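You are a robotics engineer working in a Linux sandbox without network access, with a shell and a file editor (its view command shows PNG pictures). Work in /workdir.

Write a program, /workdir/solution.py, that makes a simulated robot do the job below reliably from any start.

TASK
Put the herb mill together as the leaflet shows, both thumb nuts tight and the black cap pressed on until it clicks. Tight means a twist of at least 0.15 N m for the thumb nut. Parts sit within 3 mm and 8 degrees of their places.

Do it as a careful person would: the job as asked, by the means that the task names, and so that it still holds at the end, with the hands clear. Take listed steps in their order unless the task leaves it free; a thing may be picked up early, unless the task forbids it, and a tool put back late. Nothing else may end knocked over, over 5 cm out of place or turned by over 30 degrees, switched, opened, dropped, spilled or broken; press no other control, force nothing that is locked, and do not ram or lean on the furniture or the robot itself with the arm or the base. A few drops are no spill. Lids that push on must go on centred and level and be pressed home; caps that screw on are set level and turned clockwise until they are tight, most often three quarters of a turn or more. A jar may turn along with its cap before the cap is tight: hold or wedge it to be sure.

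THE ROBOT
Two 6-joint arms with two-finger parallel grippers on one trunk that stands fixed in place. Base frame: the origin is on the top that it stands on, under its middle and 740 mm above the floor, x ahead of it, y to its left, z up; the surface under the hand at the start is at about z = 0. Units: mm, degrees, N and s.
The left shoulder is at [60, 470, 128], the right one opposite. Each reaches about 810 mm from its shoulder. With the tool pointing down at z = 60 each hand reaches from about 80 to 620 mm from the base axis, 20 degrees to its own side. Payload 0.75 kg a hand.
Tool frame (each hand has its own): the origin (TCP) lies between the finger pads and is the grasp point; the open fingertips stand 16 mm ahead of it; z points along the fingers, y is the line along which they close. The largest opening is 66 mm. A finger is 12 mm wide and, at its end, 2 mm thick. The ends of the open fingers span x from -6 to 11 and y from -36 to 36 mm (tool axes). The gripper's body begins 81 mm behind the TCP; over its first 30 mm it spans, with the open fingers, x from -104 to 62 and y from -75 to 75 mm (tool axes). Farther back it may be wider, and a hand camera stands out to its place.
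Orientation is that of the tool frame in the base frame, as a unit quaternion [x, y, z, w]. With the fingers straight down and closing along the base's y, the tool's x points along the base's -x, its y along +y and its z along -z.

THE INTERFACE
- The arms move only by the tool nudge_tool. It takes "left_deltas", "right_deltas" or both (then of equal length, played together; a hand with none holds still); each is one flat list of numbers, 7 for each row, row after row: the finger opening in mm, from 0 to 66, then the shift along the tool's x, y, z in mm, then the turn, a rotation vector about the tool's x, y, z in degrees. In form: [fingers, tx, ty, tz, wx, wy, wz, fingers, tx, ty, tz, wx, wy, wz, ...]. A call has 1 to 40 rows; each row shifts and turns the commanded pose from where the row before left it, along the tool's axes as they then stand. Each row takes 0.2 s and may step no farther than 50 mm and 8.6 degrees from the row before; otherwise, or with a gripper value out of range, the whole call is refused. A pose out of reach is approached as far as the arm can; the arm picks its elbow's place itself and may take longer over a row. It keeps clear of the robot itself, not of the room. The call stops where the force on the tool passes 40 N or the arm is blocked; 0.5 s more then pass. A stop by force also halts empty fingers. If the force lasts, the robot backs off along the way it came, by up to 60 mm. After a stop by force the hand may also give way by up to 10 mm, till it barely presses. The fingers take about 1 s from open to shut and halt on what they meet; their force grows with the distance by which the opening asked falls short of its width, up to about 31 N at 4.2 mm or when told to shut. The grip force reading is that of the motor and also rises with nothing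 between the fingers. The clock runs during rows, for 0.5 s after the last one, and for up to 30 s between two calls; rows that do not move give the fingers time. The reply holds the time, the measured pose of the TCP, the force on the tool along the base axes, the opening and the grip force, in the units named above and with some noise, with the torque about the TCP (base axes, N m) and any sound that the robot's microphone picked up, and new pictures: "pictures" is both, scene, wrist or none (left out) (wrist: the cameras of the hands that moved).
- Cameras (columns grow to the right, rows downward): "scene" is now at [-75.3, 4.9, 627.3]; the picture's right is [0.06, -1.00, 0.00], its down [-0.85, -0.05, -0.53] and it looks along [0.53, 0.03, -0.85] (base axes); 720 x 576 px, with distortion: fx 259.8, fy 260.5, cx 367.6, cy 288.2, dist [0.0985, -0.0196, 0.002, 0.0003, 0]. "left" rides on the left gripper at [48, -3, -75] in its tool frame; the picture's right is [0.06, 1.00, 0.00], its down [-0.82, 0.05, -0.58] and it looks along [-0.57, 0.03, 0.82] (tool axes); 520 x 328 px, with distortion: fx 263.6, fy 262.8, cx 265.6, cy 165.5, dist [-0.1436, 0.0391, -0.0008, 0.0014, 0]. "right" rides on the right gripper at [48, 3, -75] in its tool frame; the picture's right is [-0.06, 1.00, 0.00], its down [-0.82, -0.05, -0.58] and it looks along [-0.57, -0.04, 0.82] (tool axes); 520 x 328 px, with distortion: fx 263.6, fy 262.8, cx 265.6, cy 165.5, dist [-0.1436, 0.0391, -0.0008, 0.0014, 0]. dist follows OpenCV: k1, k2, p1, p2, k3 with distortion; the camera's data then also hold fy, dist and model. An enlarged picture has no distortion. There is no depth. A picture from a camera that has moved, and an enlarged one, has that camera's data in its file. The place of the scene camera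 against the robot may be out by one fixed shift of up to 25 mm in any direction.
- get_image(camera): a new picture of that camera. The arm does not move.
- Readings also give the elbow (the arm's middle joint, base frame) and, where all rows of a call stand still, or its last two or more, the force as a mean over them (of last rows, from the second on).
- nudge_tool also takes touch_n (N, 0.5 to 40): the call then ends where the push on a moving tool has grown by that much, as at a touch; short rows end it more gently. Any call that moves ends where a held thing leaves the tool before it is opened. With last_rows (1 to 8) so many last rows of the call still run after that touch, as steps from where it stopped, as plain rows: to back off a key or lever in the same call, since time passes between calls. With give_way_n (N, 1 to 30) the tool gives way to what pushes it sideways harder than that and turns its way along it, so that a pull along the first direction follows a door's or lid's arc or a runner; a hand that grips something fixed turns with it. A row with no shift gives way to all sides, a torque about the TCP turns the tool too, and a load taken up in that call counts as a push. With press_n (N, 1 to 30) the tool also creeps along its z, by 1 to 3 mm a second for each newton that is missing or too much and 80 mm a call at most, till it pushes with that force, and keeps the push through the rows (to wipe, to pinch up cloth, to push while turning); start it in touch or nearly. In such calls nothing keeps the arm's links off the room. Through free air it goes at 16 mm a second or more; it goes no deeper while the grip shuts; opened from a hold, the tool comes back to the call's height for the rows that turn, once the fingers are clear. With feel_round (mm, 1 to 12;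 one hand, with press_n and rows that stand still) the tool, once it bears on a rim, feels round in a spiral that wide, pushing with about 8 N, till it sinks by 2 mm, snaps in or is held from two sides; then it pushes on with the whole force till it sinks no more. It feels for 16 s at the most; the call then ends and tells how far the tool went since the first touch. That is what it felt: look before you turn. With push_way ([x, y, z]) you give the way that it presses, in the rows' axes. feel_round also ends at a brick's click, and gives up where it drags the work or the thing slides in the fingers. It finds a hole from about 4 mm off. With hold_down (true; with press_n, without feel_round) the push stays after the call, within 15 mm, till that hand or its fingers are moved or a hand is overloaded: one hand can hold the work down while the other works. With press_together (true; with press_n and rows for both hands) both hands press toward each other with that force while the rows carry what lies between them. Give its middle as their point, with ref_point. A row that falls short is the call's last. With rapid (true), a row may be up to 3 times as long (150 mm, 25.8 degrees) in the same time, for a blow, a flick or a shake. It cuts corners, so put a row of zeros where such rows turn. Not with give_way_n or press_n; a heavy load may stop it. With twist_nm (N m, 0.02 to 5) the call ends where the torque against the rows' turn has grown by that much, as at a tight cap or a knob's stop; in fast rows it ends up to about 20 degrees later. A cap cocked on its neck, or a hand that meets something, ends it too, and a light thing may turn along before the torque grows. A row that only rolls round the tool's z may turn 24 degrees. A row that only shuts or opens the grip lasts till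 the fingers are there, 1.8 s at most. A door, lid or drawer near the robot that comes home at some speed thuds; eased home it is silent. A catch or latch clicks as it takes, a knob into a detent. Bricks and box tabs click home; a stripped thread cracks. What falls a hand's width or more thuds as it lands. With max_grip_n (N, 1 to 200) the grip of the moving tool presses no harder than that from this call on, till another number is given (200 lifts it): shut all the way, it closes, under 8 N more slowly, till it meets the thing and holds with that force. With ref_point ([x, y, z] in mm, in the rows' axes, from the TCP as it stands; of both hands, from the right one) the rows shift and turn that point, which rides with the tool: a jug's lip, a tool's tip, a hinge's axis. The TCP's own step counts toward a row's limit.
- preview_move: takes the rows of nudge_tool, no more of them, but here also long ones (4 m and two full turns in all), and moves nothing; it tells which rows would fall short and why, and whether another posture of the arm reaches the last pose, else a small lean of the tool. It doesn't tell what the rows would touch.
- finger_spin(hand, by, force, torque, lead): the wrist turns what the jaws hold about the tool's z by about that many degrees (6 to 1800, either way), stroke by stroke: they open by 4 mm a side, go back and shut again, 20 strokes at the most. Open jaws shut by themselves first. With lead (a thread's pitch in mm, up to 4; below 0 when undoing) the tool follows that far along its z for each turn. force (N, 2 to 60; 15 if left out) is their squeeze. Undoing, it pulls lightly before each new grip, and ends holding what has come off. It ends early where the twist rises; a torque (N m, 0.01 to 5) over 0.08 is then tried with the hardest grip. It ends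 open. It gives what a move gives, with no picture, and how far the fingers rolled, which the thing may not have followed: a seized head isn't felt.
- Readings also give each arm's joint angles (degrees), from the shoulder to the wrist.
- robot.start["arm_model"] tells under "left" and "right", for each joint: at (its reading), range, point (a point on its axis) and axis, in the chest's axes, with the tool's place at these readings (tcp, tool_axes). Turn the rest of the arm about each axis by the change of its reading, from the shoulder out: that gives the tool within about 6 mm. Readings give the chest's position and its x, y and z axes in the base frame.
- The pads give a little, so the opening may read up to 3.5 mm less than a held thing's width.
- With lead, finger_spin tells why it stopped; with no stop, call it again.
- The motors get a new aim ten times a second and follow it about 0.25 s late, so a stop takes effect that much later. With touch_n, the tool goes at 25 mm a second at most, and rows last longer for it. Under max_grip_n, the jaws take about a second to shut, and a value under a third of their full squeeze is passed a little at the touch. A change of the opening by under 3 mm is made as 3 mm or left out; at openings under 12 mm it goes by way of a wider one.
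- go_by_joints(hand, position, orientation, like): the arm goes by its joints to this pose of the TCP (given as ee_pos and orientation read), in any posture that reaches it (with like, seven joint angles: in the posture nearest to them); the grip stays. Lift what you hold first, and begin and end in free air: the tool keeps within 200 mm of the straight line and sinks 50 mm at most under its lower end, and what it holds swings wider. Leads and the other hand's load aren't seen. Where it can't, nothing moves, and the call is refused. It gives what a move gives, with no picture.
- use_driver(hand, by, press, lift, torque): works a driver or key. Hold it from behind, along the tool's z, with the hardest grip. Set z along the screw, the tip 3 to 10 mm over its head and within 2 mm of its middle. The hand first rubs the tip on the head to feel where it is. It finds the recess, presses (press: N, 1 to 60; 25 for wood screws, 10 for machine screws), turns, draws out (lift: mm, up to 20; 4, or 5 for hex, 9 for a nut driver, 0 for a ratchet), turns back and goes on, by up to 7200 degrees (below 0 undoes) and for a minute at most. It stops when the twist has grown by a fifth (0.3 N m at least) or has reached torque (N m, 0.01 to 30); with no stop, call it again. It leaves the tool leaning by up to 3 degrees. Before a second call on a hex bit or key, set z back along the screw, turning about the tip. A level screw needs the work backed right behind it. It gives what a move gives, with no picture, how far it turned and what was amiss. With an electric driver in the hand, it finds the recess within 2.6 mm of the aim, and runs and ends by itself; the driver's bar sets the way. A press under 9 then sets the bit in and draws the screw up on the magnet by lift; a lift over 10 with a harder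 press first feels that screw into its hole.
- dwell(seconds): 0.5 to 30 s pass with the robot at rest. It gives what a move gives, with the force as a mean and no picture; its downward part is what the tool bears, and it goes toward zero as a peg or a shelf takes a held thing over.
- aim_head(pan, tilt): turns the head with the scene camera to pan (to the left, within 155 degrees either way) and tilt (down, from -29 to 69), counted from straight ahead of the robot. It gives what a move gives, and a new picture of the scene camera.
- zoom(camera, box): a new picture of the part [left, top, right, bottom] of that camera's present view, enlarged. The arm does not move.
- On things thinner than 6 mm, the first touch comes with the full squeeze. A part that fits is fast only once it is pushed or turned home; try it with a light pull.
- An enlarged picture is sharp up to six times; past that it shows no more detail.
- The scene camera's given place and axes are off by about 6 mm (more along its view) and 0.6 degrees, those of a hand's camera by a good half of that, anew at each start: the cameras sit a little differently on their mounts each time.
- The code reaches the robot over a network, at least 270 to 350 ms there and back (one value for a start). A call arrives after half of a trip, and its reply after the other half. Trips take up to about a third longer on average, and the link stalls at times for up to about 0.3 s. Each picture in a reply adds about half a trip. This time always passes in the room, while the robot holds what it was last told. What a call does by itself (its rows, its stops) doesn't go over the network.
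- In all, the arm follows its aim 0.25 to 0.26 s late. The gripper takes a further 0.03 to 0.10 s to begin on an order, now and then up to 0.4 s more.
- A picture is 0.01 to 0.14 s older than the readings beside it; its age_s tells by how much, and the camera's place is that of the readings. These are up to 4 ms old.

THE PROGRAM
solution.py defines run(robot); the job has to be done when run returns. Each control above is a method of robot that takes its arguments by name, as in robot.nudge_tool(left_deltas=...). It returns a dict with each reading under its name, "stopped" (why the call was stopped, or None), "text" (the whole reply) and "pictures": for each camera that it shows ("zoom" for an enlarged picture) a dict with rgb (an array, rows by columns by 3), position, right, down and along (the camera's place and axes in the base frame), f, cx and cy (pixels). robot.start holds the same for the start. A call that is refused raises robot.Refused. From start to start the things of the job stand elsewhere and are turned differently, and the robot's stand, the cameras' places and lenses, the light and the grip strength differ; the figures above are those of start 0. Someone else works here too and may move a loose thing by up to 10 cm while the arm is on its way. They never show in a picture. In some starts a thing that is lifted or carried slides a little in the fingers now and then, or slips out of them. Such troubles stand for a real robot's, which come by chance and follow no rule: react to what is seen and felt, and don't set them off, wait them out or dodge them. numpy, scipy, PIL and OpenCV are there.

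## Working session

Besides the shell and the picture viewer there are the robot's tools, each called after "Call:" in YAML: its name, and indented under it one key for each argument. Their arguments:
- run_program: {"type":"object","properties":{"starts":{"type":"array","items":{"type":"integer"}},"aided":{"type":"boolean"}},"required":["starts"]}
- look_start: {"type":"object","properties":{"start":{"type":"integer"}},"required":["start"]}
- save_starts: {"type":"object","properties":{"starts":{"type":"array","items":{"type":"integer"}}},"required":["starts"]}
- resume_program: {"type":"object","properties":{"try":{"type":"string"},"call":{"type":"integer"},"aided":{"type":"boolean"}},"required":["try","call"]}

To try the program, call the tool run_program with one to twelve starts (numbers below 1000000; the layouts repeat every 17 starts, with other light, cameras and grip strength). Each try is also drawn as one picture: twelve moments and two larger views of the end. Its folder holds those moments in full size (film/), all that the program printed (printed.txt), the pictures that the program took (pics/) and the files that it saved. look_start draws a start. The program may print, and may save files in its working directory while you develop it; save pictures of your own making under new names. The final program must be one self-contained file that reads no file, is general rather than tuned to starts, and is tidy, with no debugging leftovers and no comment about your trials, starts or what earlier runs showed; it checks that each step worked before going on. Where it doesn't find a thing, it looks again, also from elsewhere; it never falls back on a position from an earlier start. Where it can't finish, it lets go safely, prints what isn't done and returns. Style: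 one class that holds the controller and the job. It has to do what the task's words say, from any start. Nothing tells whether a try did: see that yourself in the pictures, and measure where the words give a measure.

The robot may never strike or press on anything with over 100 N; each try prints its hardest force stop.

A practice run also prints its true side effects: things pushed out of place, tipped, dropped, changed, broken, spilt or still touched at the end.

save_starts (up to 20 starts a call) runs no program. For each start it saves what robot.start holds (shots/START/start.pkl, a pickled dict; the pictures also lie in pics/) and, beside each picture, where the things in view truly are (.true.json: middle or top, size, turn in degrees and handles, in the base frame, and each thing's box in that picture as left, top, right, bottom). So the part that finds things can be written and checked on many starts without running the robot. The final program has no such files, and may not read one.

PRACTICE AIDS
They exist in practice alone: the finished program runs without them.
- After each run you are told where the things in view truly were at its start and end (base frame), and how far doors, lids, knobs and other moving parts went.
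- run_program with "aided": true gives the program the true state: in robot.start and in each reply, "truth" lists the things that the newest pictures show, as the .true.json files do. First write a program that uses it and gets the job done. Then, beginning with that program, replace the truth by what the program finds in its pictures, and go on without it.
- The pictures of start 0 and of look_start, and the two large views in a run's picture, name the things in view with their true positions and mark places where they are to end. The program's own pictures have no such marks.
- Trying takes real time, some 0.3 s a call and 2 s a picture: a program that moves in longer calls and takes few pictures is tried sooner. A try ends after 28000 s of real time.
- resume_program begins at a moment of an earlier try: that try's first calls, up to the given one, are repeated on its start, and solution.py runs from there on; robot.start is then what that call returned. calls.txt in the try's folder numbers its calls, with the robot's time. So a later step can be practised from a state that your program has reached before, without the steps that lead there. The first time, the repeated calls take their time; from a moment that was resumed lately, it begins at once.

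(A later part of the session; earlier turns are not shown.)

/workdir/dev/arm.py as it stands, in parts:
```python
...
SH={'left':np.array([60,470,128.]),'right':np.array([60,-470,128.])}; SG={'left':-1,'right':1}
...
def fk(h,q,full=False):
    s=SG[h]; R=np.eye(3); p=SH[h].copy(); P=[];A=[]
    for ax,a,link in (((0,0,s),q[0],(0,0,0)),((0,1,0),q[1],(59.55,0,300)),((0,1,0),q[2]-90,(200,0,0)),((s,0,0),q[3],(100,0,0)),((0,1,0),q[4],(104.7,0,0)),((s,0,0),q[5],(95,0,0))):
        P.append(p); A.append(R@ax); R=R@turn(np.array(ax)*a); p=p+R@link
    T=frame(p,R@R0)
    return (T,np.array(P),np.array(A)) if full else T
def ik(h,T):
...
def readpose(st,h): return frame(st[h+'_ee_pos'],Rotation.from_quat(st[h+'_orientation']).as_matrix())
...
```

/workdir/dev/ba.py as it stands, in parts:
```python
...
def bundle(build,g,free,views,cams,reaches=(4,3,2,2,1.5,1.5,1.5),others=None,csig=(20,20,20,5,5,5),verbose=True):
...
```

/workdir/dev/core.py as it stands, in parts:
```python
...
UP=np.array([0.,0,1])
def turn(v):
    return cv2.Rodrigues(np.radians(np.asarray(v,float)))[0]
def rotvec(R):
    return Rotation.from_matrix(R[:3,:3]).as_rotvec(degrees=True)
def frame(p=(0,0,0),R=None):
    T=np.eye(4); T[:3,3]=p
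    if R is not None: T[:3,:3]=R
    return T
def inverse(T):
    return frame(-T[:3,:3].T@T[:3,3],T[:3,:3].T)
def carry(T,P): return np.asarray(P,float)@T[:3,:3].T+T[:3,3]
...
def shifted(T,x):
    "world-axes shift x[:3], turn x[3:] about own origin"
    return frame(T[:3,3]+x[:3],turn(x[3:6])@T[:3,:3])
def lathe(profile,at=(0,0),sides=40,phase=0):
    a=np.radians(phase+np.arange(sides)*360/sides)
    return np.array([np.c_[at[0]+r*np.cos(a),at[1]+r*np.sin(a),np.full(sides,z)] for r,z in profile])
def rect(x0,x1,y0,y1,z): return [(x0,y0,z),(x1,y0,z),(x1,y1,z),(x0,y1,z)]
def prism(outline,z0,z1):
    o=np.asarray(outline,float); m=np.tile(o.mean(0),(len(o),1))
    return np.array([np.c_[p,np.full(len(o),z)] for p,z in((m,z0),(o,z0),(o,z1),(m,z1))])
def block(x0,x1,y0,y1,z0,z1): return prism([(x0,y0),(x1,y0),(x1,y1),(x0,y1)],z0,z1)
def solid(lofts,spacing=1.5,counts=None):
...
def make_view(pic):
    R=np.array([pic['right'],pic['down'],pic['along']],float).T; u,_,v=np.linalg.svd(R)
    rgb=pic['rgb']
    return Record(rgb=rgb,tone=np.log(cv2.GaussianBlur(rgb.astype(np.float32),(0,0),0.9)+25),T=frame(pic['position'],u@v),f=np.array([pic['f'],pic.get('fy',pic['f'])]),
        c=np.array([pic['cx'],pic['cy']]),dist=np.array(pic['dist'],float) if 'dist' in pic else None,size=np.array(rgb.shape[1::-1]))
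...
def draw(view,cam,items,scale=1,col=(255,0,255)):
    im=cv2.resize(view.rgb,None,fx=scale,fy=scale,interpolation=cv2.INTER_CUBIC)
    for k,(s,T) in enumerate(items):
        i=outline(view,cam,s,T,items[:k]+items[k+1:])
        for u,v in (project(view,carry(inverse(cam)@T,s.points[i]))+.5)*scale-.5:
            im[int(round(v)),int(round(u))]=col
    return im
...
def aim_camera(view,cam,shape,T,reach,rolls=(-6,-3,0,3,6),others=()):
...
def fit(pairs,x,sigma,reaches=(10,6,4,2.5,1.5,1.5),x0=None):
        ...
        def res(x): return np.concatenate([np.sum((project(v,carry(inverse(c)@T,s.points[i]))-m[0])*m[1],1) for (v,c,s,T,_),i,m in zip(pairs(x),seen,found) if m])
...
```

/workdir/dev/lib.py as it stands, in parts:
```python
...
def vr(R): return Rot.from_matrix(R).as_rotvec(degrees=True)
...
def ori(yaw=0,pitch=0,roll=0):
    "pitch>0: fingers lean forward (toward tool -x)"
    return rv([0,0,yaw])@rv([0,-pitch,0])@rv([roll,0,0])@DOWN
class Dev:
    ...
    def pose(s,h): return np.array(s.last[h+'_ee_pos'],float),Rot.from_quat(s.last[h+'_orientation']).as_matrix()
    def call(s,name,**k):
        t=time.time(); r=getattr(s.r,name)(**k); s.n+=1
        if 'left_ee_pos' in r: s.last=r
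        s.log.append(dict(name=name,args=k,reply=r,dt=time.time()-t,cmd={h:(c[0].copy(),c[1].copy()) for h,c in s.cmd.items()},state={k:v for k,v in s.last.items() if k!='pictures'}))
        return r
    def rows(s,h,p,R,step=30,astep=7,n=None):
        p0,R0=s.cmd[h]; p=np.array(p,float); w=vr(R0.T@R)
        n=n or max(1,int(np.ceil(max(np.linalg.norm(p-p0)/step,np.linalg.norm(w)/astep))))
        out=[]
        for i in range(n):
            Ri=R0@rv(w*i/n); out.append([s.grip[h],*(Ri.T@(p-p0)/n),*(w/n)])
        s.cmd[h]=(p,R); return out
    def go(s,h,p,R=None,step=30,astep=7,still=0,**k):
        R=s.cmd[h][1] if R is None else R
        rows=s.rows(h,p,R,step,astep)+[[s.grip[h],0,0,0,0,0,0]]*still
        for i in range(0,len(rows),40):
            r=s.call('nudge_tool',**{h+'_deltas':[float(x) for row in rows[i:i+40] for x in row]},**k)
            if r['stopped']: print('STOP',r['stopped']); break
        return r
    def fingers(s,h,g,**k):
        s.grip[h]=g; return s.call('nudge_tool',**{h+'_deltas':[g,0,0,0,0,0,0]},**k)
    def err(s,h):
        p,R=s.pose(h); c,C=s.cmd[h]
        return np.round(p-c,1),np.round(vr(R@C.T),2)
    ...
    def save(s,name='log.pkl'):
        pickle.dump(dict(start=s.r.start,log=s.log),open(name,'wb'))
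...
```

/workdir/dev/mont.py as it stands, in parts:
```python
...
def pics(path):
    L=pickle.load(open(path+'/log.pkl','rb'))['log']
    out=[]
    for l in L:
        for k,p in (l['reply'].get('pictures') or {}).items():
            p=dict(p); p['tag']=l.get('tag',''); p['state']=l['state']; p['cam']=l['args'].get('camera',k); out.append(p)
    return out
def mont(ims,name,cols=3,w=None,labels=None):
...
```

View /workdir/m.png

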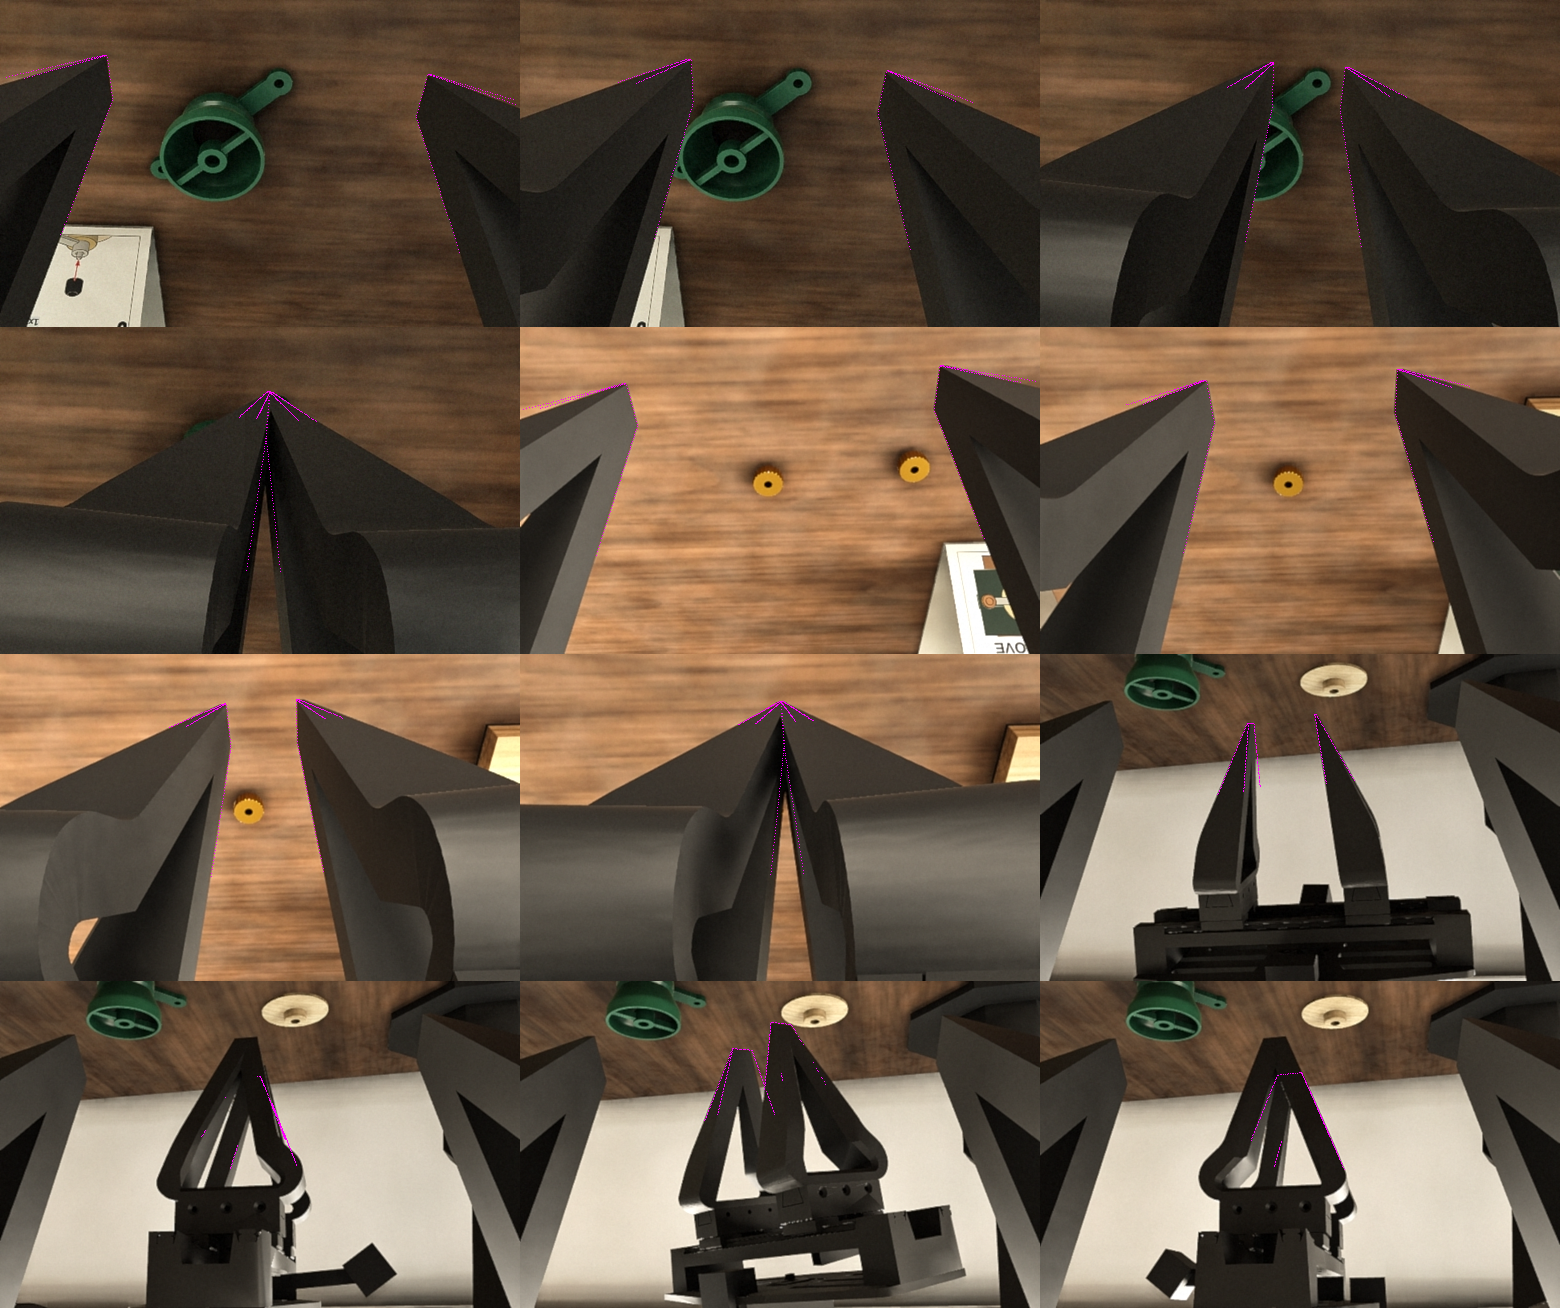

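```bash
cd /workdir/dev; df -h /workdir | tail -1; cat > parts0.py <<'E'
from core import *
def lying(rings): return rings[...,[2,0,1]]
def tray(x0,x1,y,h,f,b,w,fl):
    o=lambda z:rect(x0,x1,-y,y,z); i=lambda z:rect(x0+f,x1-b,-y+w,y-w,z); m=lambda z:[((x0+x1)/2,0,z)]*4
    return np.array([m(0),o(0),o(h),i(h),i(fl),m(fl)],float)
def stadium(l,r,n=8):
    a=np.linspace(-np.pi/2,np.pi/2,n+1); e=np.c_[l+r*np.cos(a),r*np.sin(a)]; return np.r_[e,-e]
G={}
B={}
def part(name,**g):
    def deco(f): G[name]=g; B[name]=lambda g:f(Record(**g)); return f
    return deco
@part('ring',r=23,h=20,c=.8,r1=18,r2=13,z2=12,r3=16.5)
def _(g): return [lathe([(g.r3,0),(g.r,0),(g.r,g.h-g.c),(g.r-g.c,g.h),(g.r1,g.h),(g.r2,g.z2),(g.r3,0)])]
@part('lid',r=37,t=3,rb=13,h=15,c=.8,rh=5.5)
def _(g): return [lathe([(g.rh,0),(g.r,0),(g.r,g.t),(g.rb,g.t),(g.rb,g.h-g.c),(g.rb-g.c,g.h),(g.rh,g.h),(g.rh,0)])]
@part('collar',r=17,h=10,rh=5.4,c=1)
def _(g): return [lathe([(g.rh,0),(g.r,0),(g.r,g.h),(g.rh+g.c,g.h),(g.rh,g.h-g.c),(g.rh,0)])]
@part('nut',r=12,h=14,rh=3.3,c=.4)
def _(g): return [lathe([(g.rh,0),(g.r,0),(g.r,g.h-g.c),(g.r-g.c,g.h),(g.rh,g.h),(g.rh,0)])]
@part('cap',r=9,h=15,z=12,rt=5.3)
def _(g): return [lathe([(0,0),(g.r,0),(g.r,g.z),(g.rt,g.h),(0,g.h)])]
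@part('rest',a=32,h=22,rh=4.5)
def _(g): return [block(-g.a,g.a,-g.a,g.a,0,g.h),lathe([(g.rh+.01,g.h+.01),(g.rh,g.h+.01),(g.rh,g.h-5)])]
@part('hopper',rs=27,zs=12,rn=23,zn=16,r=36,z=42,h=48,ri=33.5,rb=9.5,rh=5.3,zb=36,hb=48,w=2,hw=48,zw=42,e=60,re=9.5,t=5,rhe=3.7)
def _(g): return [lathe([(g.rs-3,0),(g.rs,0),(g.rs,g.zs),(g.rn,g.zn),(g.r,g.z),(g.r,g.h),(g.ri,g.h),(g.ri,g.z),(g.rn-3,g.zn),(g.rs-3,0)]),
    lathe([(g.rh,g.zb),(g.rb,g.zb),(g.rb,g.hb),(g.rh,g.hb),(g.rh,g.zb)],sides=24),block(g.rb-1,g.ri+1,-g.w,g.w,g.zw,g.hw),block(-g.ri-1,1-g.rb,-g.w,g.w,g.zw,g.hw)]+\
    [prism((np.r_[stadium(g.e,g.re)[:9],[(g.rs-3,g.re),(g.rs-3,-g.re)]])*s,0,g.t) for s in(1,-1)]+[lathe([(g.rhe+.01,g.t+.01),(g.rhe,g.t+.01),(g.rhe,0)],(s*g.e,0),20) for s in(1,-1)]
@part('box',x0=-37,x1=52.5,y=27,h=38,f=9,b=4,w=4,fl=3,yf=29,hf=38,rk=8,k0=-52.5,k1=-43,rn=4,zk=19)
def _(g): return [tray(g.x0+g.f-1,g.x1,g.y,g.h,.99,g.b,g.w,g.fl),block(g.x0,g.x0+g.f,-g.yf,g.yf,0,g.hf),lying(lathe([(0,g.k0),(g.rk,g.k0),(g.rk,g.k1),(g.rn,g.k1),(g.rn,g.x0)],(0,g.zk),20))]
E
cat > t7.py <<'E'
from arm import *
from mont import *
from parts0 import *
from ba import *
import json
np.set_printoptions(precision=2,suppress=True,linewidth=160)
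P=pics('/workdir/runs/006_start0')
truth={t['name'].split()[-1]:t for t in json.load(open('/workdir/shots/0/pics/000_scene.true.json'))['things']}
ims=[]; res={}
for name,fixed in (('ring',('r','h','r3')),('lid',('r','h')),('collar',('r','h')),('nut',('r','h')),('cap',('r','h')),('hopper',('e','h','zb','zw')),('box',('x1','k0','hf','fl'))):
    ps=[p for p in P if p['tag'].startswith('p_'+name)][-3 if name=='hopper' else -2:]; t=truth[name]
    T=frame([*t['centre'][:2],0],turn([0,0,t['yaw']+(90 if name=='box' else 0)])); S=solid(B[name](G[name]),.7); V=[make_view(p) for p in ps]; C=[]
    if name=='box': T=frame(T[:3,3],turn([0,0,t['yaw']+90]))
    for v in V:
        sc,c=aim_camera(v,v.T,S,T,130)
        x,q,_=fit(lambda x:[(v,shifted(c,x),S,T,())],np.zeros(6),[8,8,8,2,2,2],(16,12,10,8,6,5,4,3)); C.append(inverse(T)@shifted(c,x))
    print(name,end=' '); g,C,Q=bundle(B[name],G[name],[k for k in G[name] if k not in fixed],V,C,(8,8,6,6,5,4,4,3,3,2,2,1.5),csig=(2,2,2,.5,.5,.5)); res[name]=g
    S=solid(B[name](g),.5); ims+=[draw(v,c,[(S,np.eye(4))]) for v,c in zip(V,C)]
mont(ims,'/workdir/m.png',3,520); pickle.dump(res,open('parts0.pkl','wb'))
E
python3 t7.py
```

```text
/dev/vda        252G  1.6G   80G   2% /
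ring c=0.98±0.03 r1=17.38±0.03 r2=12.88±0.04 z2=11.81±0.11 q 0.89
lid t=3.06±0.11 rb=12.09±0.05 c=0.06±0.07 rh=5.16±0.06 q 0.84
collar rh=5.32±0.03 c=1.24±0.03 q 0.93
nut rh=3.38±0.02 c=0.00±0.02 q 0.93
cap z=11.44±0.10 rt=5.10±0.02 q 0.89
hopper rs=28.10±0.14 zs=12.13±0.19 rn=20.74±0.14 zn=12.41±0.24 r=36.10±0.09 z=35.90±0.14 ri=33.10±0.08 rb=10.31±0.09 rh=4.90±0.13 hb=48.11±0.14 w=2.79±0.08 hw=45.69±0.33 re=9.55±0.10 t=5.86±0.20 rhe=3.18±0.10 q 0.85
box x0=-37.29±0.16 y=27.48±0.08 h=38.04±0.19 f=9.26±0.08 b=5.77±0.22 w=4.04±0.06 yf=29.24±0.16 rk=7.64±0.16 k1=-43.75±0.20 rn=3.93±0.24 zk=19.22±0.44 q 0.73
```

View /workdir/m.png

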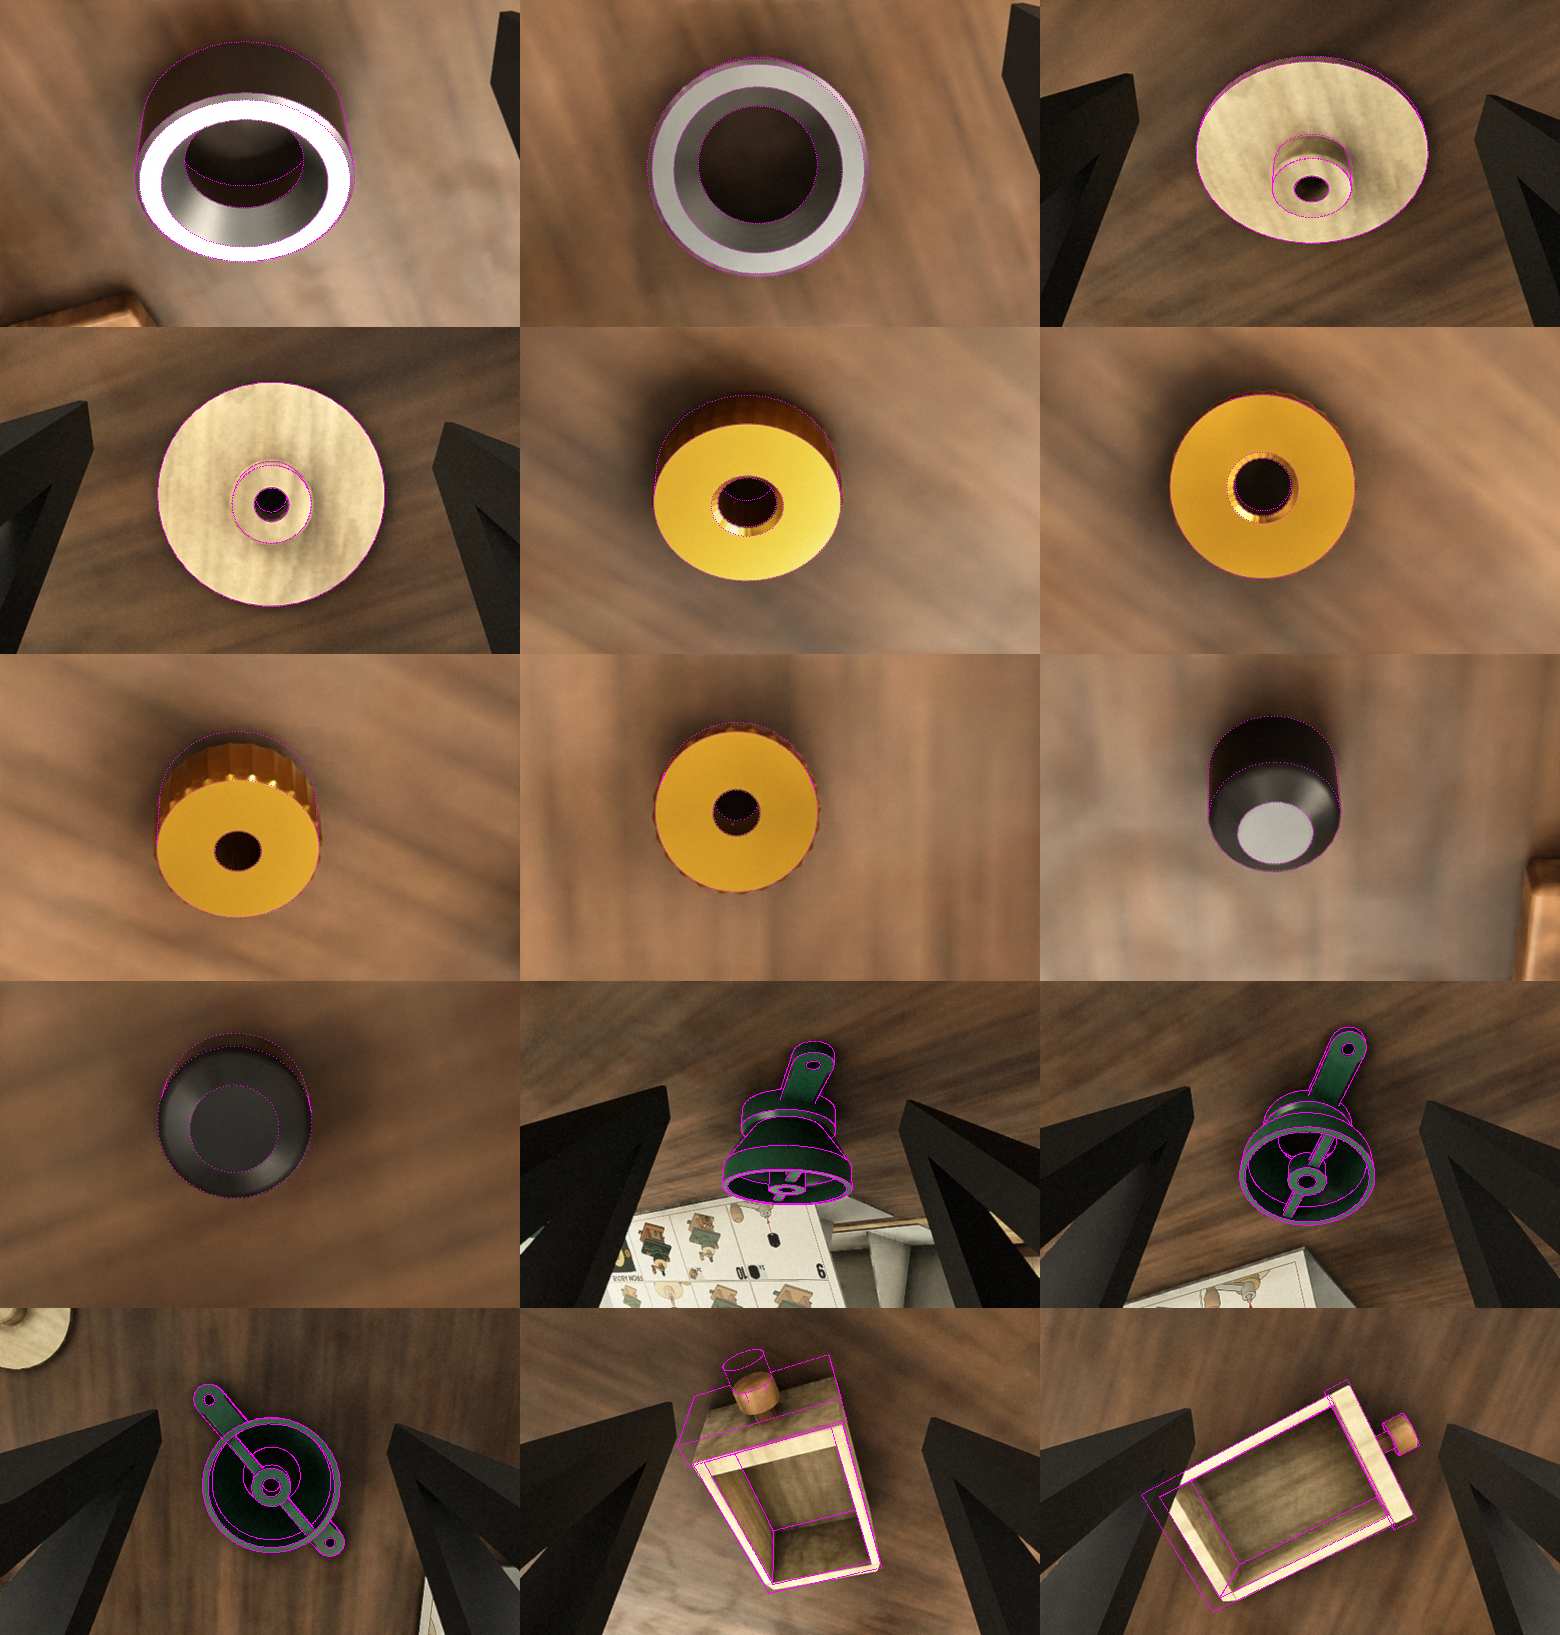

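```bash
cd /workdir/dev; python3 -c "
from arm import *
from mont import *
np.set_printoptions(precision=2,suppress=True,linewidth=160)
for run in ('004_start0','006_start0'):
  for h in SH:
    M=[inverse(readpose(p['state'],h))@make_view(p).T for p in pics('/workdir/runs/'+run) if p['cam']==h]
    E=np.array([np.r_[m[:3,3],rotvec(m@inverse(M[0]))] for m in M]); print(run,h,len(E),E.mean(0),E.std(0))
"
cd ..; cat > solution.py <<'E'
import sys; sys.path.insert(0,'/workdir/dev')
from lib import *
from arm import *
np.set_printoptions(precision=1,suppress=True,linewidth=160)
def run(robot):
    d=Dev(robot); rng=np.random.default_rng(0)
    d.go('right',[280,-330,250],ori(0))
    h='left'; R=ori(-55,20); P=np.array([350,40,180.])
    d.go(h,P+[0,0,30],R)
    for k in range(3):
        goal=P+rng.uniform(-8,8,3); d.go(h,goal)
        for i in range(4):
            e=d.pose(h)[0]-goal; print(k,i,e,vr(d.pose(h)[1]@R.T),d.err(h)[0],d.last[h+'_contact_force'])
            d.go(h,d.cmd[h][0]-e)
    print('steps')
    for ax in range(3):
        p0=d.pose(h)[0]; out=[]
        for s in [1]*5+[-1]*7:
            d.go(h,d.cmd[h][0]+np.eye(3)[ax]*s*.7); out.append(d.pose(h)[0]-p0)
        print(np.array(out).T)
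    print('dither')
    for k in range(5):
        goal=P+rng.uniform(-8,8,3); rows=d.rows(h,goal,R)
        for a,t in zip(np.linspace(3,0,10),np.arange(10)*2.4): rows+=d.rows(h,goal+a*np.array([np.cos(t),np.sin(t),np.cos(1.7*t)]),R)
        d.call('nudge_tool',left_deltas=[float(x) for r in rows for x in r]); print(d.err(h),d.last[h+'_contact_force'])
    r=d.call('dwell',seconds=2); print(d.err(h))
    print('touch'); d.fingers(h,0); d.go(h,[320,60,85]); print(d.err(h))
    r=d.go(h,[320,60,50],step=3,touch_n=4); print(d.pose(h)[0],r[h+'_contact_force'],r['text'][-330:]); d.cmd[h]=d.pose(h)
    for i in range(6):
        r=d.go(h,d.cmd[h][0]-[0,0,1.5],still=2); print(d.pose(h)[0],d.err(h),r[h+'_contact_force'])
    d.go(h,[320,60,120]); print(d.err(h))
    d.save()
E
```

```text
004_start0 left 24 [ 48.27  -2.86 -74.62   0.1   -0.     0.02] [0.22 0.35 0.2  0.17 0.07 0.05]
004_start0 right 24 [ 48.43   2.14 -73.7   -0.02  -0.01  -0.03] [0.45 0.18 0.25 0.05 0.04 0.06]
006_start0 left 18 [ 48.39  -2.93 -74.47  -0.    -0.04  -0.05] [0.17 0.34 0.2  0.04 0.04 0.04]
006_start0 right 31 [ 47.73   2.44 -73.43  -0.11   0.05   0.01] [0.51 0.43 0.22 0.07 0.05 0.04]
```

Call:
run_program:
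  starts: [0]

```text
start 0: the program ran to its end; ended at 93 s after 69 calls; force stops 0; side effects: none; picture: runs/007_start0/film.png
truly, at the start (base frame, mm): mill box middle [183.0, 183.0, 19.0], turned 138.0 degrees; burr spindle middle [199.0, 79.0, 58.0], turned 59.0 degrees; burr ring middle [225.0, -64.0, 10.0], turned 167.0 degrees; mill hopper middle [428.0, 297.0, 24.0], turned 131.0 degrees; hopper lid middle [269.0, 396.0, 8.0], turned 68.0 degrees; setting collar middle [192.0, -374.0, 5.0], turned 9.0 degrees; crank handle middle [208.0, -218.0, 17.0], turned 106.0 degrees; thumb nut middle [453.0, -339.0, 7.0], turned -11.0 degrees; thumb nut middle [442.0, -225.0, 7.0], turned -4.0 degrees; spindle cap middle [443.0, -42.0, 8.0], turned 48.0 degrees; spindle rest middle [420.0, -130.0, 11.0], turned -90.0 degrees; leaflet middle [627.0, 25.0, 133.0], turned -91.0 degrees
truly, at the end (base frame, mm): mill box middle [183.0, 183.0, 19.0], turned 138.0 degrees; burr spindle middle [199.0, 79.0, 58.0], turned 59.0 degrees; burr ring middle [225.0, -64.0, 10.0], turned 167.0 degrees; mill hopper middle [428.0, 297.0, 24.0], turned 131.0 degrees; hopper lid middle [269.0, 396.0, 8.0], turned 68.0 degrees; setting collar middle [192.0, -374.0, 5.0], turned 9.0 degrees; crank handle middle [208.0, -218.0, 17.0], turned 106.0 degrees; thumb nut middle [453.0, -339.0, 7.0], turned -11.0 degrees; thumb nut middle [442.0, -225.0, 7.0], turned -4.0 degrees; spindle rest middle [420.0, -130.0, 11.0], turned -90.0 degrees; leaflet middle [627.0, 25.0, 133.0], turned -91.0 degrees
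 1.   3.3 -5.5] [-0.4, 3.4, -1.7]
2 0 [-1.6 -1.7  6. ] [-0.4 -0.3  0. ] [-1.6 -1.7  6. ] [0.5, -0.8, 2.6]
2 1 [ 0.2 -0.3 -1.5] [-0.3 -0.2 -0.1] [-1.4 -1.9  4.5] [0.2, -1.2, 1.0]
2 2 [-0.1  0.1 -2. ] [-0.2 -0.2 -0.1] [-1.5 -1.8  2.5] [0.6, -1.8, 0.7]
2 3 [-0.3  1.2 -2.8] [ 0. -0.  0.] [-1.8 -0.6 -0.3] [-1.6, 0.8, -0.2]
steps
[[ 0.1  0.2  1.3  2.3  2.5  2.9  3.1  3.1  3.2  3.2  3.2  3.1]
 [-0.1 -0.2 -0.1  0.1  0.  -0.8 -0.8 -0.9 -0.9 -1.  -1.  -0.9]
 [ 0.1  0.3  0.8  1.2  1.3  1.6  1.7  1.8  1.8  1.9  1.8  1.5]]
[[-0.1 -0.2 -0.8 -0.8 -1.3 -1.3 -1.4 -1.4 -1.4 -1.3 -1.3 -1. ]
 [ 0.1  0.1  1.1  1.3  1.9  2.   2.   2.1  2.   1.9  1.8  1.3]
 [-0.2 -0.3 -2.5 -2.6 -4.  -4.  -4.  -3.9 -3.8 -3.6 -3.5 -2.5]]
[[-0.2  0.2  0.  -0.3 -0.2 -0.2 -0.2 -0.1  0.1  0.3  0.2  0.5]
 [ 0.1 -0.3 -0.2  0.  -0.1 -0.3 -0.4 -0.7 -1.2 -1.5 -1.5 -2.3]
 [ 0.1  1.3  1.6  1.8  2.1  2.4  2.5  2.8  3.   3.   3.   3.1]]
dither
(array([-0.3, -0.4,  1.2]), array([-0. , -0.1, -0. ])) [0.2, 0.1, 1.9]
(array([1. , 2.8, 0.4]), array([0.1, 0.1, 0.1])) [-2.6, 3.5, -1.3]
(array([ 2.3,  1.5, -8.1]), array([0.9, 0.6, 0.1])) [0.9, -1.5, -0.5]
(array([1.5, 0.8, 0.2]), array([-0.1, -0. ,  0.1])) [0.1, -0.5, 1.4]
(array([ 1.6,  1.1, -8.5]), array([0.9, 0.6, 0.1])) [1.3, -2.6, -0.4]
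(array([ 1.6,  1.1, -8.1]), array([0.7, 0.6, 0. ]))
touch
(array([ 3. , -0.1,  2.4]), array([-0.2,  0.1,  0.2]))
STOP stopped in row 3 (left hand): the force on the tool changed by as much as was asked; the commanded pose now lies on the row's line, as far along as the tool got
[322.3  60.8  87.5] [-0.2, 1.6, 0.2] urn about the tool's z of: [180.0, -170.0]
chest position: [-0.2, 0.0, 128.0]
chest axes: [[1.0, 0.0, 0.0], [0.0, 1.0, 0.0], [0.0, 0.0, 1.0]]
head pan, tilt: [3.3, 58.3]
stopped in row 3 (left hand): the force on the tool changed by as much as was asked; the commanded pose now lies on the row's line, as far along as the tool got
[323.6  59.7  87.9] (array([ 1.3, -1.1,  1.9]), array([-0.2, -0.3, -0.1])) [-0.8, 1.0, 1.0]
[324.   59.2  88. ] (array([ 1.7, -1.6,  3.5]), array([-0.5, -0.4, -0.1])) [-0.3, 1.0, 0.8]
[324.1  58.5  88.2] (array([ 1.8, -2.3,  5.2]), array([-0.6, -0.5, -0.1])) [1.0, -0.9, 0.8]
[324.4  58.   87.7] (array([ 2.1, -2.8,  6.2]), array([-0.8, -0.6, -0.2])) [1.2, -0.5, 1.7]
[324.4  58.2  87.5] (array([ 2.1, -2.6,  7.5]), array([-0.8, -0.6, -0.1])) [0.1, 1.4, 7.3]
[324.4  58.2  87.5] (array([ 2.1, -2.6,  9. ]), array([-0.8, -0.6, -0.1])) [-1.2, 2.9, 9.6]
(array([ 0.8,  2.3, -9.9]), array([0.9, 0.3, 0.1]))
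```

```bash
cd /workdir; head -40 runs/007_start0/printed.txt
```

```text
0 0 [2.  1.7 6.5] [-0.4 -0.2  0.5] [2.  1.7 6.5] [0.8, -0.1, 1.9]
0 1 [ 1.4  0.2 -0.4] [-0.4 -0.3  0.3] [3.4 1.9 6.2] [0.7, -0.1, 1.1]
0 2 [-1.2 -0.  -3. ] [-0.2 -0.1  0.1] [2.2 1.9 3.2] [1.9, -0.5, 2.0]
0 3 [-1.9  0.5 -3.6] [0.1 0.1 0.1] [ 0.3  2.3 -0.3] [-2.0, 2.1, -0.7]
1 0 [ 3.2 -0.9 -6.8] [0.4 0.3 0.2] [ 3.2 -0.9 -6.8] [3.8, -4.9, 1.1]
1 1 [-0.3  2.1 -2.4] [0.9 0.6 0. ] [ 3.   1.2 -9.2] [3.2, -2.6, -0.9]
1 2 [-0.8  2.2 -0. ] [1.  0.7 0.1] [ 2.2  3.4 -9.2] [-1.0, 0.9, -1.9]
1 3 [-1.2 -0.1  3.7] [0.6 0.4 0.2] [ 1.   3.3 -5.5] [-0.4, 3.4, -1.7]
2 0 [-1.6 -1.7  6. ] [-0.4 -0.3  0. ] [-1.6 -1.7  6. ] [0.5, -0.8, 2.6]
2 1 [ 0.2 -0.3 -1.5] [-0.3 -0.2 -0.1] [-1.4 -1.9  4.5] [0.2, -1.2, 1.0]
2 2 [-0.1  0.1 -2. ] [-0.2 -0.2 -0.1] [-1.5 -1.8  2.5] [0.6, -1.8, 0.7]
2 3 [-0.3  1.2 -2.8] [ 0. -0.  0.] [-1.8 -0.6 -0.3] [-1.6, 0.8, -0.2]
steps
[[ 0.1  0.2  1.3  2.3  2.5  2.9  3.1  3.1  3.2  3.2  3.2  3.1]
 [-0.1 -0.2 -0.1  0.1  0.  -0.8 -0.8 -0.9 -0.9 -1.  -1.  -0.9]
 [ 0.1  0.3  0.8  1.2  1.3  1.6  1.7  1.8  1.8  1.9  1.8  1.5]]
[[-0.1 -0.2 -0.8 -0.8 -1.3 -1.3 -1.4 -1.4 -1.4 -1.3 -1.3 -1. ]
 [ 0.1  0.1  1.1  1.3  1.9  2.   2.   2.1  2.   1.9  1.8  1.3]
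 [-0.2 -0.3 -2.5 -2.6 -4.  -4.  -4.  -3.9 -3.8 -3.6 -3.5 -2.5]]
[[-0.2  0.2  0.  -0.3 -0.2 -0.2 -0.2 -0.1  0.1  0.3  0.2  0.5]
 [ 0.1 -0.3 -0.2  0.  -0.1 -0.3 -0.4 -0.7 -1.2 -1.5 -1.5 -2.3]
 [ 0.1  1.3  1.6  1.8  2.1  2.4  2.5  2.8  3.   3.   3.   3.1]]
dither
(array([-0.3, -0.4,  1.2]), array([-0. , -0.1, -0. ])) [0.2, 0.1, 1.9]
(array([1. , 2.8, 0.4]), array([0.1, 0.1, 0.1])) [-2.6, 3.5, -1.3]
(array([ 2.3,  1.5, -8.1]), array([0.9, 0.6, 0.1])) [0.9, -1.5, -0.5]
(array([1.5, 0.8, 0.2]), array([-0.1, -0. ,  0.1])) [0.1, -0.5, 1.4]
(array([ 1.6,  1.1, -8.5]), array([0.9, 0.6, 0.1])) [1.3, -2.6, -0.4]
(array([ 1.6,  1.1, -8.1]), array([0.7, 0.6, 0. ]))
touch
(array([ 3. , -0.1,  2.4]), array([-0.2,  0.1,  0.2]))
STOP stopped in row 3 (left hand): the force on the tool changed by as much as was asked; the commanded pose now lies on the row's line, as far along as the tool got
[322.3  60.8  87.5] [-0.2, 1.6, 0.2] urn about the tool's z of: [180.0, -170.0]
chest position: [-0.2, 0.0, 128.0]
chest axes: [[1.0, 0.0, 0.0], [0.0, 1.0, 0.0], [0.0, 0.0, 1.0]]
head pan, tilt: [3.3, 58.3]
stopped in row 3 (left hand): the force on the tool changed by as much as was asked; the commanded pose now lies on the row's line, as far along as the tool got
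[323.6  59.7  87.9] (array([ 1.3, -1.1,  1.9]), array([-0.2, -0.3, -0.1])) [-0.8, 1.0, 1.0]
[324.   59.2  88. ] (array([ 1.7, -1.6,  3.5]), array([-0.5, -0.4, -0.1])) [-0.3, 1.0, 0.8]
[324.1  58.5  88.2] (array([ 1.8, -2.3,  5.2]), array([-0.6, -0.5, -0.1])) [1.0, -0.9, 0.8]
```

```bash
cd /workdir/dev; cat >> arm.py <<'E'
def grav(h,q):
    T,P,A=fk(h,q,True)
    pts=[(1,0.8,P[1]+(P[2]-P[1])*0.75),(2,0.32,(P[2]+P[3])/2),(3,0.41,(P[3]+P[4])/2),(4,0.12,P[4]+(P[5]-P[4])*.45),(5,0.75,carry(T,[-8,0,-95]))]
    return np.array([sum(m*9.81e-3*A[j]@np.cross(c-P[j],-UP) for k,m,c in pts if k>=j) for j in range(6)])
E
cat > t8.py <<'E'
from arm import *
import pickle
np.set_printoptions(precision=2,suppress=True,linewidth=160)
L=pickle.load(open('/workdir/runs/007_start0/log.pkl','rb'))['log']; h='left'; prev=None
for l in L[1:58]:
    c=ik(h,frame(*l['cmd'][h])); q=ik(h,readpose(l['state'],h))
    if prev is not None: print('dc',c-prev[0],'dq',q-prev[1],'lag',c-q)
    prev=c,q
print(grav(h,q))
E
python3 t8.py
```

```text
dc [ 0.03  1.26  5.24 -0.03 -6.5   0.08] dq [ 0.08  1.19  4.87  0.04 -6.47 -0.14] lag [ 0.28  0.51  0.37  0.02 -0.38 -0.19]
dc [ 0.33  0.21  0.94 -0.13 -1.14  0.38] dq [ 0.16  0.32  0.84 -0.04 -1.17  0.02] lag [ 0.45  0.4   0.46 -0.08 -0.35  0.17]
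dc [ 0.16 -0.14  0.14 -0.06 -0.    0.18] dq [ 0.27 -0.03  0.48 -0.05 -0.18  0.08] lag [ 0.34  0.29  0.12 -0.08 -0.17  0.27]
dc [-0.13  0.06 -0.66  0.05  0.6  -0.15] dq [ 0.01  0.07 -0.08  0.07  0.36 -0.01] lag [ 0.21  0.28 -0.46 -0.1   0.07  0.13]
dc [-0.16  0.22 -1.02  0.07  0.8  -0.19] dq [-0.   -0.02 -0.78  0.    0.8  -0.01] lag [ 0.04  0.52 -0.7  -0.04  0.07 -0.05]
dc [ 0.24 -3.22  2.22 -0.09  1.    0.26] dq [ 0.01 -1.71  1.24 -0.05  0.9   0.07] lag [ 0.27 -0.99  0.28 -0.08  0.17  0.14]
dc [ 0.29 -0.62 -0.4  -0.1   1.01  0.3 ] dq [ 0.14 -0.65  0.01 -0.01  1.15  0.04] lag [ 0.42 -0.95 -0.12 -0.17  0.03  0.4 ]
dc [ 0.12  0.36 -0.99 -0.04  0.63  0.12] dq [ 0.07  0.   -0.5  -0.08  0.67  0.14] lag [ 0.46 -0.59 -0.61 -0.14 -0.01  0.38]
dc [ 0.07  0.46 -0.69 -0.03  0.22  0.07] dq [ 0.22 -0.05 -0.52 -0.11  0.04  0.29] lag [ 0.31 -0.08 -0.79 -0.05  0.18  0.17]
dc [-0.13  0.15  0.48  0.05 -0.64 -0.14] dq [-0.01 -0.01 -0.14  0.05 -0.27 -0.07] lag [ 0.19  0.09 -0.17 -0.05 -0.18  0.1 ]
dc [-1.26  1.04  0.64  0.46 -1.69 -1.36] dq [-0.76  0.8  -0.07  0.26 -1.51 -0.86] lag [-0.31  0.33  0.54  0.16 -0.36 -0.39]
dc [-0.29  0.02  1.11  0.11 -1.14 -0.32] dq [-0.32  0.17  1.16  0.2  -1.22 -0.47] lag [-0.28  0.19  0.49  0.07 -0.28 -0.24]
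dc [ 0.   -0.1  -0.14  0.    0.24  0.  ] dq [ 0.02  0.01  0.05 -0.06  0.1   0.04] lag [-0.3   0.08  0.3   0.13 -0.14 -0.28]
dc [-0.   -0.01 -0.37  0.    0.38 -0.  ] dq [-0.06 -0.02  0.12  0.02  0.17 -0.01] lag [-0.24  0.09 -0.19  0.11  0.07 -0.27]
dc [ 0.06  0.19 -0.82 -0.02  0.63  0.06] dq [-0.    0.   -0.35  0.07  0.7  -0.02] lag [-0.18  0.28 -0.66  0.02  0.   -0.19]
dc [-0.07  0.08 -0.12  0.03  0.04 -0.08] dq [ 0.02 -0.04  0.06 -0.07 -0.12  0.04] lag [-0.28  0.4  -0.84  0.11  0.17 -0.31]
dc [-0.07  0.08 -0.12  0.03  0.04 -0.08] dq [-0.    0.02 -0.08  0.    0.05 -0.  ] lag [-0.35  0.46 -0.89  0.14  0.16 -0.38]
dc [-0.07  0.08 -0.12  0.03  0.04 -0.08] dq [-0.12  0.1  -0.25  0.05  0.15 -0.14] lag [-0.3   0.44 -0.76  0.12  0.05 -0.33]
dc [-0.07  0.08 -0.12  0.03  0.04 -0.08] dq [-0.12  0.07 -0.19  0.04  0.11 -0.13] lag [-0.25  0.44 -0.7   0.11 -0.02 -0.27]
dc [-0.07  0.08 -0.12  0.03  0.04 -0.08] dq [-0.01  0.04 -0.08  0.01  0.04 -0.02] lag [-0.31  0.49 -0.75  0.13 -0.02 -0.34]
dc [ 0.07 -0.08  0.12 -0.03 -0.04  0.08] dq [-0.    0.08 -0.14  0.05 -0.09 -0.02] lag [-0.23  0.33 -0.48  0.05  0.03 -0.24]
dc [ 0.07 -0.08  0.12 -0.03 -0.04  0.08] dq [-0.02  0.02 -0.05  0.01  0.03 -0.02] lag [-0.14  0.23 -0.31  0.01 -0.04 -0.14]
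dc [ 0.07 -0.08  0.12 -0.03 -0.04  0.08] dq [ 0.01  0.02 -0.04 -0.    0.03  0.01] lag [-0.07  0.13 -0.14 -0.01 -0.11 -0.06]
dc [ 0.07 -0.08  0.12 -0.03 -0.04  0.08] dq [-0.01  0.01 -0.02  0.    0.01 -0.01] lag [ 0.01  0.03 -0.   -0.05 -0.15  0.03]
dc [ 0.07 -0.08  0.12 -0.03 -0.04  0.08] dq [ 0.01  0.02 -0.04 -0.    0.03  0.01] lag [ 0.08 -0.06  0.16 -0.07 -0.22  0.1 ]
dc [ 0.07 -0.08  0.12 -0.03 -0.04  0.08] dq [ 0.    0.    0.02 -0.   -0.02  0.  ] lag [ 0.15 -0.14  0.27 -0.1  -0.24  0.18]
dc [ 0.07 -0.08  0.12 -0.03 -0.04  0.08] dq [ 0.02  0.08 -0.09 -0.06  0.17  0.04] lag [ 0.2  -0.3   0.48 -0.07 -0.45  0.22]
dc [-0.05 -0.12  0.18  0.02 -0.06 -0.06] dq [ 0.   -0.03  0.08 -0.   -0.05  0.  ] lag [ 0.15 -0.39  0.58 -0.05 -0.46  0.16]
dc [-0.05 -0.12  0.18  0.02 -0.06 -0.06] dq [ 0.01 -0.01  0.03 -0.   -0.02  0.01] lag [ 0.09 -0.5   0.72 -0.02 -0.49  0.1 ]
dc [-0.05 -0.12  0.18  0.02 -0.06 -0.06] dq [-0.03 -0.13  0.6   0.07 -0.37 -0.05] lag [ 0.07 -0.49  0.3  -0.07 -0.19  0.09]
dc [-0.05 -0.12  0.18  0.02 -0.06 -0.06] dq [-0.01 -0.03  0.07  0.01 -0.04 -0.02] lag [ 0.03 -0.57  0.41 -0.06 -0.21  0.05]
dc [-0.05 -0.12  0.17  0.02 -0.06 -0.06] dq [0.01 0.03 0.16 0.   0.06 0.01] lag [-0.02 -0.72  0.42 -0.04 -0.32 -0.01]
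dc [ 0.05  0.12 -0.17 -0.02  0.06  0.06] dq [-0.01 -0.02  0.03  0.   -0.01 -0.01] lag [ 0.03 -0.59  0.22 -0.07 -0.26  0.05]
dc [ 0.05  0.12 -0.18 -0.02  0.06  0.06] dq [ 0.01 -0.01  0.02 -0.   -0.01  0.01] lag [ 0.07 -0.46  0.03 -0.08 -0.19  0.1 ]
dc [ 0.05  0.12 -0.18 -0.02  0.06  0.06] dq [-0.01 -0.02  0.01  0.    0.01 -0.01] lag [ 0.13 -0.32 -0.16 -0.1  -0.15  0.16]
dc [ 0.05  0.12 -0.18 -0.02  0.06  0.06] dq [ 0.01  0.01 -0.04 -0.    0.03  0.01] lag [ 0.18 -0.22 -0.29 -0.12 -0.11  0.21]
dc [ 0.05  0.12 -0.18 -0.02  0.06  0.06] dq [-0.    0.02 -0.07  0.    0.05 -0.  ] lag [ 0.23 -0.13 -0.39 -0.14 -0.1   0.27]
dc [ 0.05  0.12 -0.18 -0.02  0.06  0.06] dq [ 0.03 -0.05  0.08 -0.07 -0.13  0.05] lag [ 0.25  0.04 -0.65 -0.09  0.08  0.27]
dc [ 0.05  0.12 -0.18 -0.02  0.06  0.06] dq [-0.01 -0.01 -0.15  0.04 -0.01  0.08] lag [ 0.31  0.17 -0.68 -0.14  0.15  0.25]
dc [ 0.   -0.01 -0.12  0.    0.13 -0.  ] dq [ 0.04  0.07 -0.16 -0.08  0.26  0.11] lag [ 0.27  0.08 -0.64 -0.07  0.02  0.13]
dc [ 0.   -0.01 -0.12  0.    0.13 -0.  ] dq [ 0.01  0.02 -0.23 -0.05  0.09 -0.03] lag [ 0.26  0.06 -0.53 -0.02  0.05  0.17]
dc [ 0.   -0.01 -0.12  0.    0.13 -0.  ] dq [-0.01  0.03 -0.13  0.05  0.22  0.03] lag [ 0.27  0.02 -0.51 -0.07 -0.04  0.13]
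dc [ 0.   -0.01 -0.12  0.    0.13 -0.  ] dq [-0.01 -0.01 -0.05  0.06  0.16 -0.02] lag [ 0.28  0.01 -0.58 -0.13 -0.07  0.15]
dc [ 0.   -0.01 -0.12  0.    0.13 -0.  ] dq [-0.    0.02 -0.09  0.    0.07 -0.  ] lag [ 0.28 -0.02 -0.61 -0.13 -0.01  0.16]
dc [ 0.    0.01  0.12 -0.   -0.13  0.  ] dq [ 0.04 -0.04  0.02 -0.07 -0.08  0.06] lag [ 0.24  0.02 -0.51 -0.06 -0.05  0.1 ]
dc [ 0.    0.01  0.12 -0.   -0.13  0.  ] dq [ 0.01  0.02 -0.04 -0.    0.03  0.01] lag [ 0.23  0.02 -0.35 -0.06 -0.21  0.09]
dc [ 0.    0.01  0.12 -0.   -0.13  0.  ] dq [ 0.01 -0.12  0.18 -0.   -0.33 -0.04] lag [ 0.22  0.15 -0.41 -0.05 -0.    0.14]
dc [ 0.    0.01  0.12 -0.   -0.13  0.  ] dq [ 0.02  0.1  -0.19 -0.01  0.09  0.02] lag [ 0.21  0.06 -0.1  -0.05 -0.22  0.12]
dc [ 0.    0.01  0.12 -0.   -0.13  0.  ] dq [-0.02 -0.03  0.07  0.06 -0.2  -0.03] lag [ 0.23  0.1  -0.06 -0.11 -0.15  0.16]
dc [ 0.    0.01  0.12 -0.   -0.13  0.  ] dq [ 0.01 -0.01  0.02 -0.   -0.01  0.01] lag [ 0.22  0.12  0.04 -0.1  -0.27  0.15]
dc [ 0.    0.01  0.11 -0.   -0.13  0.  ] dq [ 0.03  0.    0.03 -0.02 -0.29  0.03] lag [ 0.19  0.13  0.12 -0.09 -0.11  0.11]
dc [-0.67  0.35  0.93  0.25 -1.27 -0.73] dq [-0.4   0.42  0.93  0.07 -1.31 -0.57] lag [-0.08  0.06  0.11  0.1  -0.08 -0.05]
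dc [ 1.02  1.79 -4.95 -0.38  3.17  1.11] dq [ 0.64  1.55 -4.49 -0.15  3.15  0.82] lag [ 0.3   0.3  -0.35 -0.13 -0.06  0.23]
dc [ 0.21 -3.49  5.84 -0.09 -2.35  0.25] dq [ 0.16 -2.34  5.54 -0.08 -2.26  0.14] lag [ 0.36 -0.85 -0.05 -0.14 -0.15  0.34]
dc [ 0.29  1.58 -0.79 -0.11 -0.79  0.33] dq [ 0.42  0.67 -0.76 -0.16 -1.1   0.52] lag [ 0.22  0.07 -0.09 -0.1   0.16  0.15]
dc [ 0.02 -1.19 -0.12 -0.    1.31  0.01] dq [-0.01 -0.28 -0.08  0.02  1.54 -0.07] lag [ 0.26 -0.84 -0.13 -0.11 -0.08  0.23]
[0.   7.42 4.18 0.01 0.32 0.  ]
```

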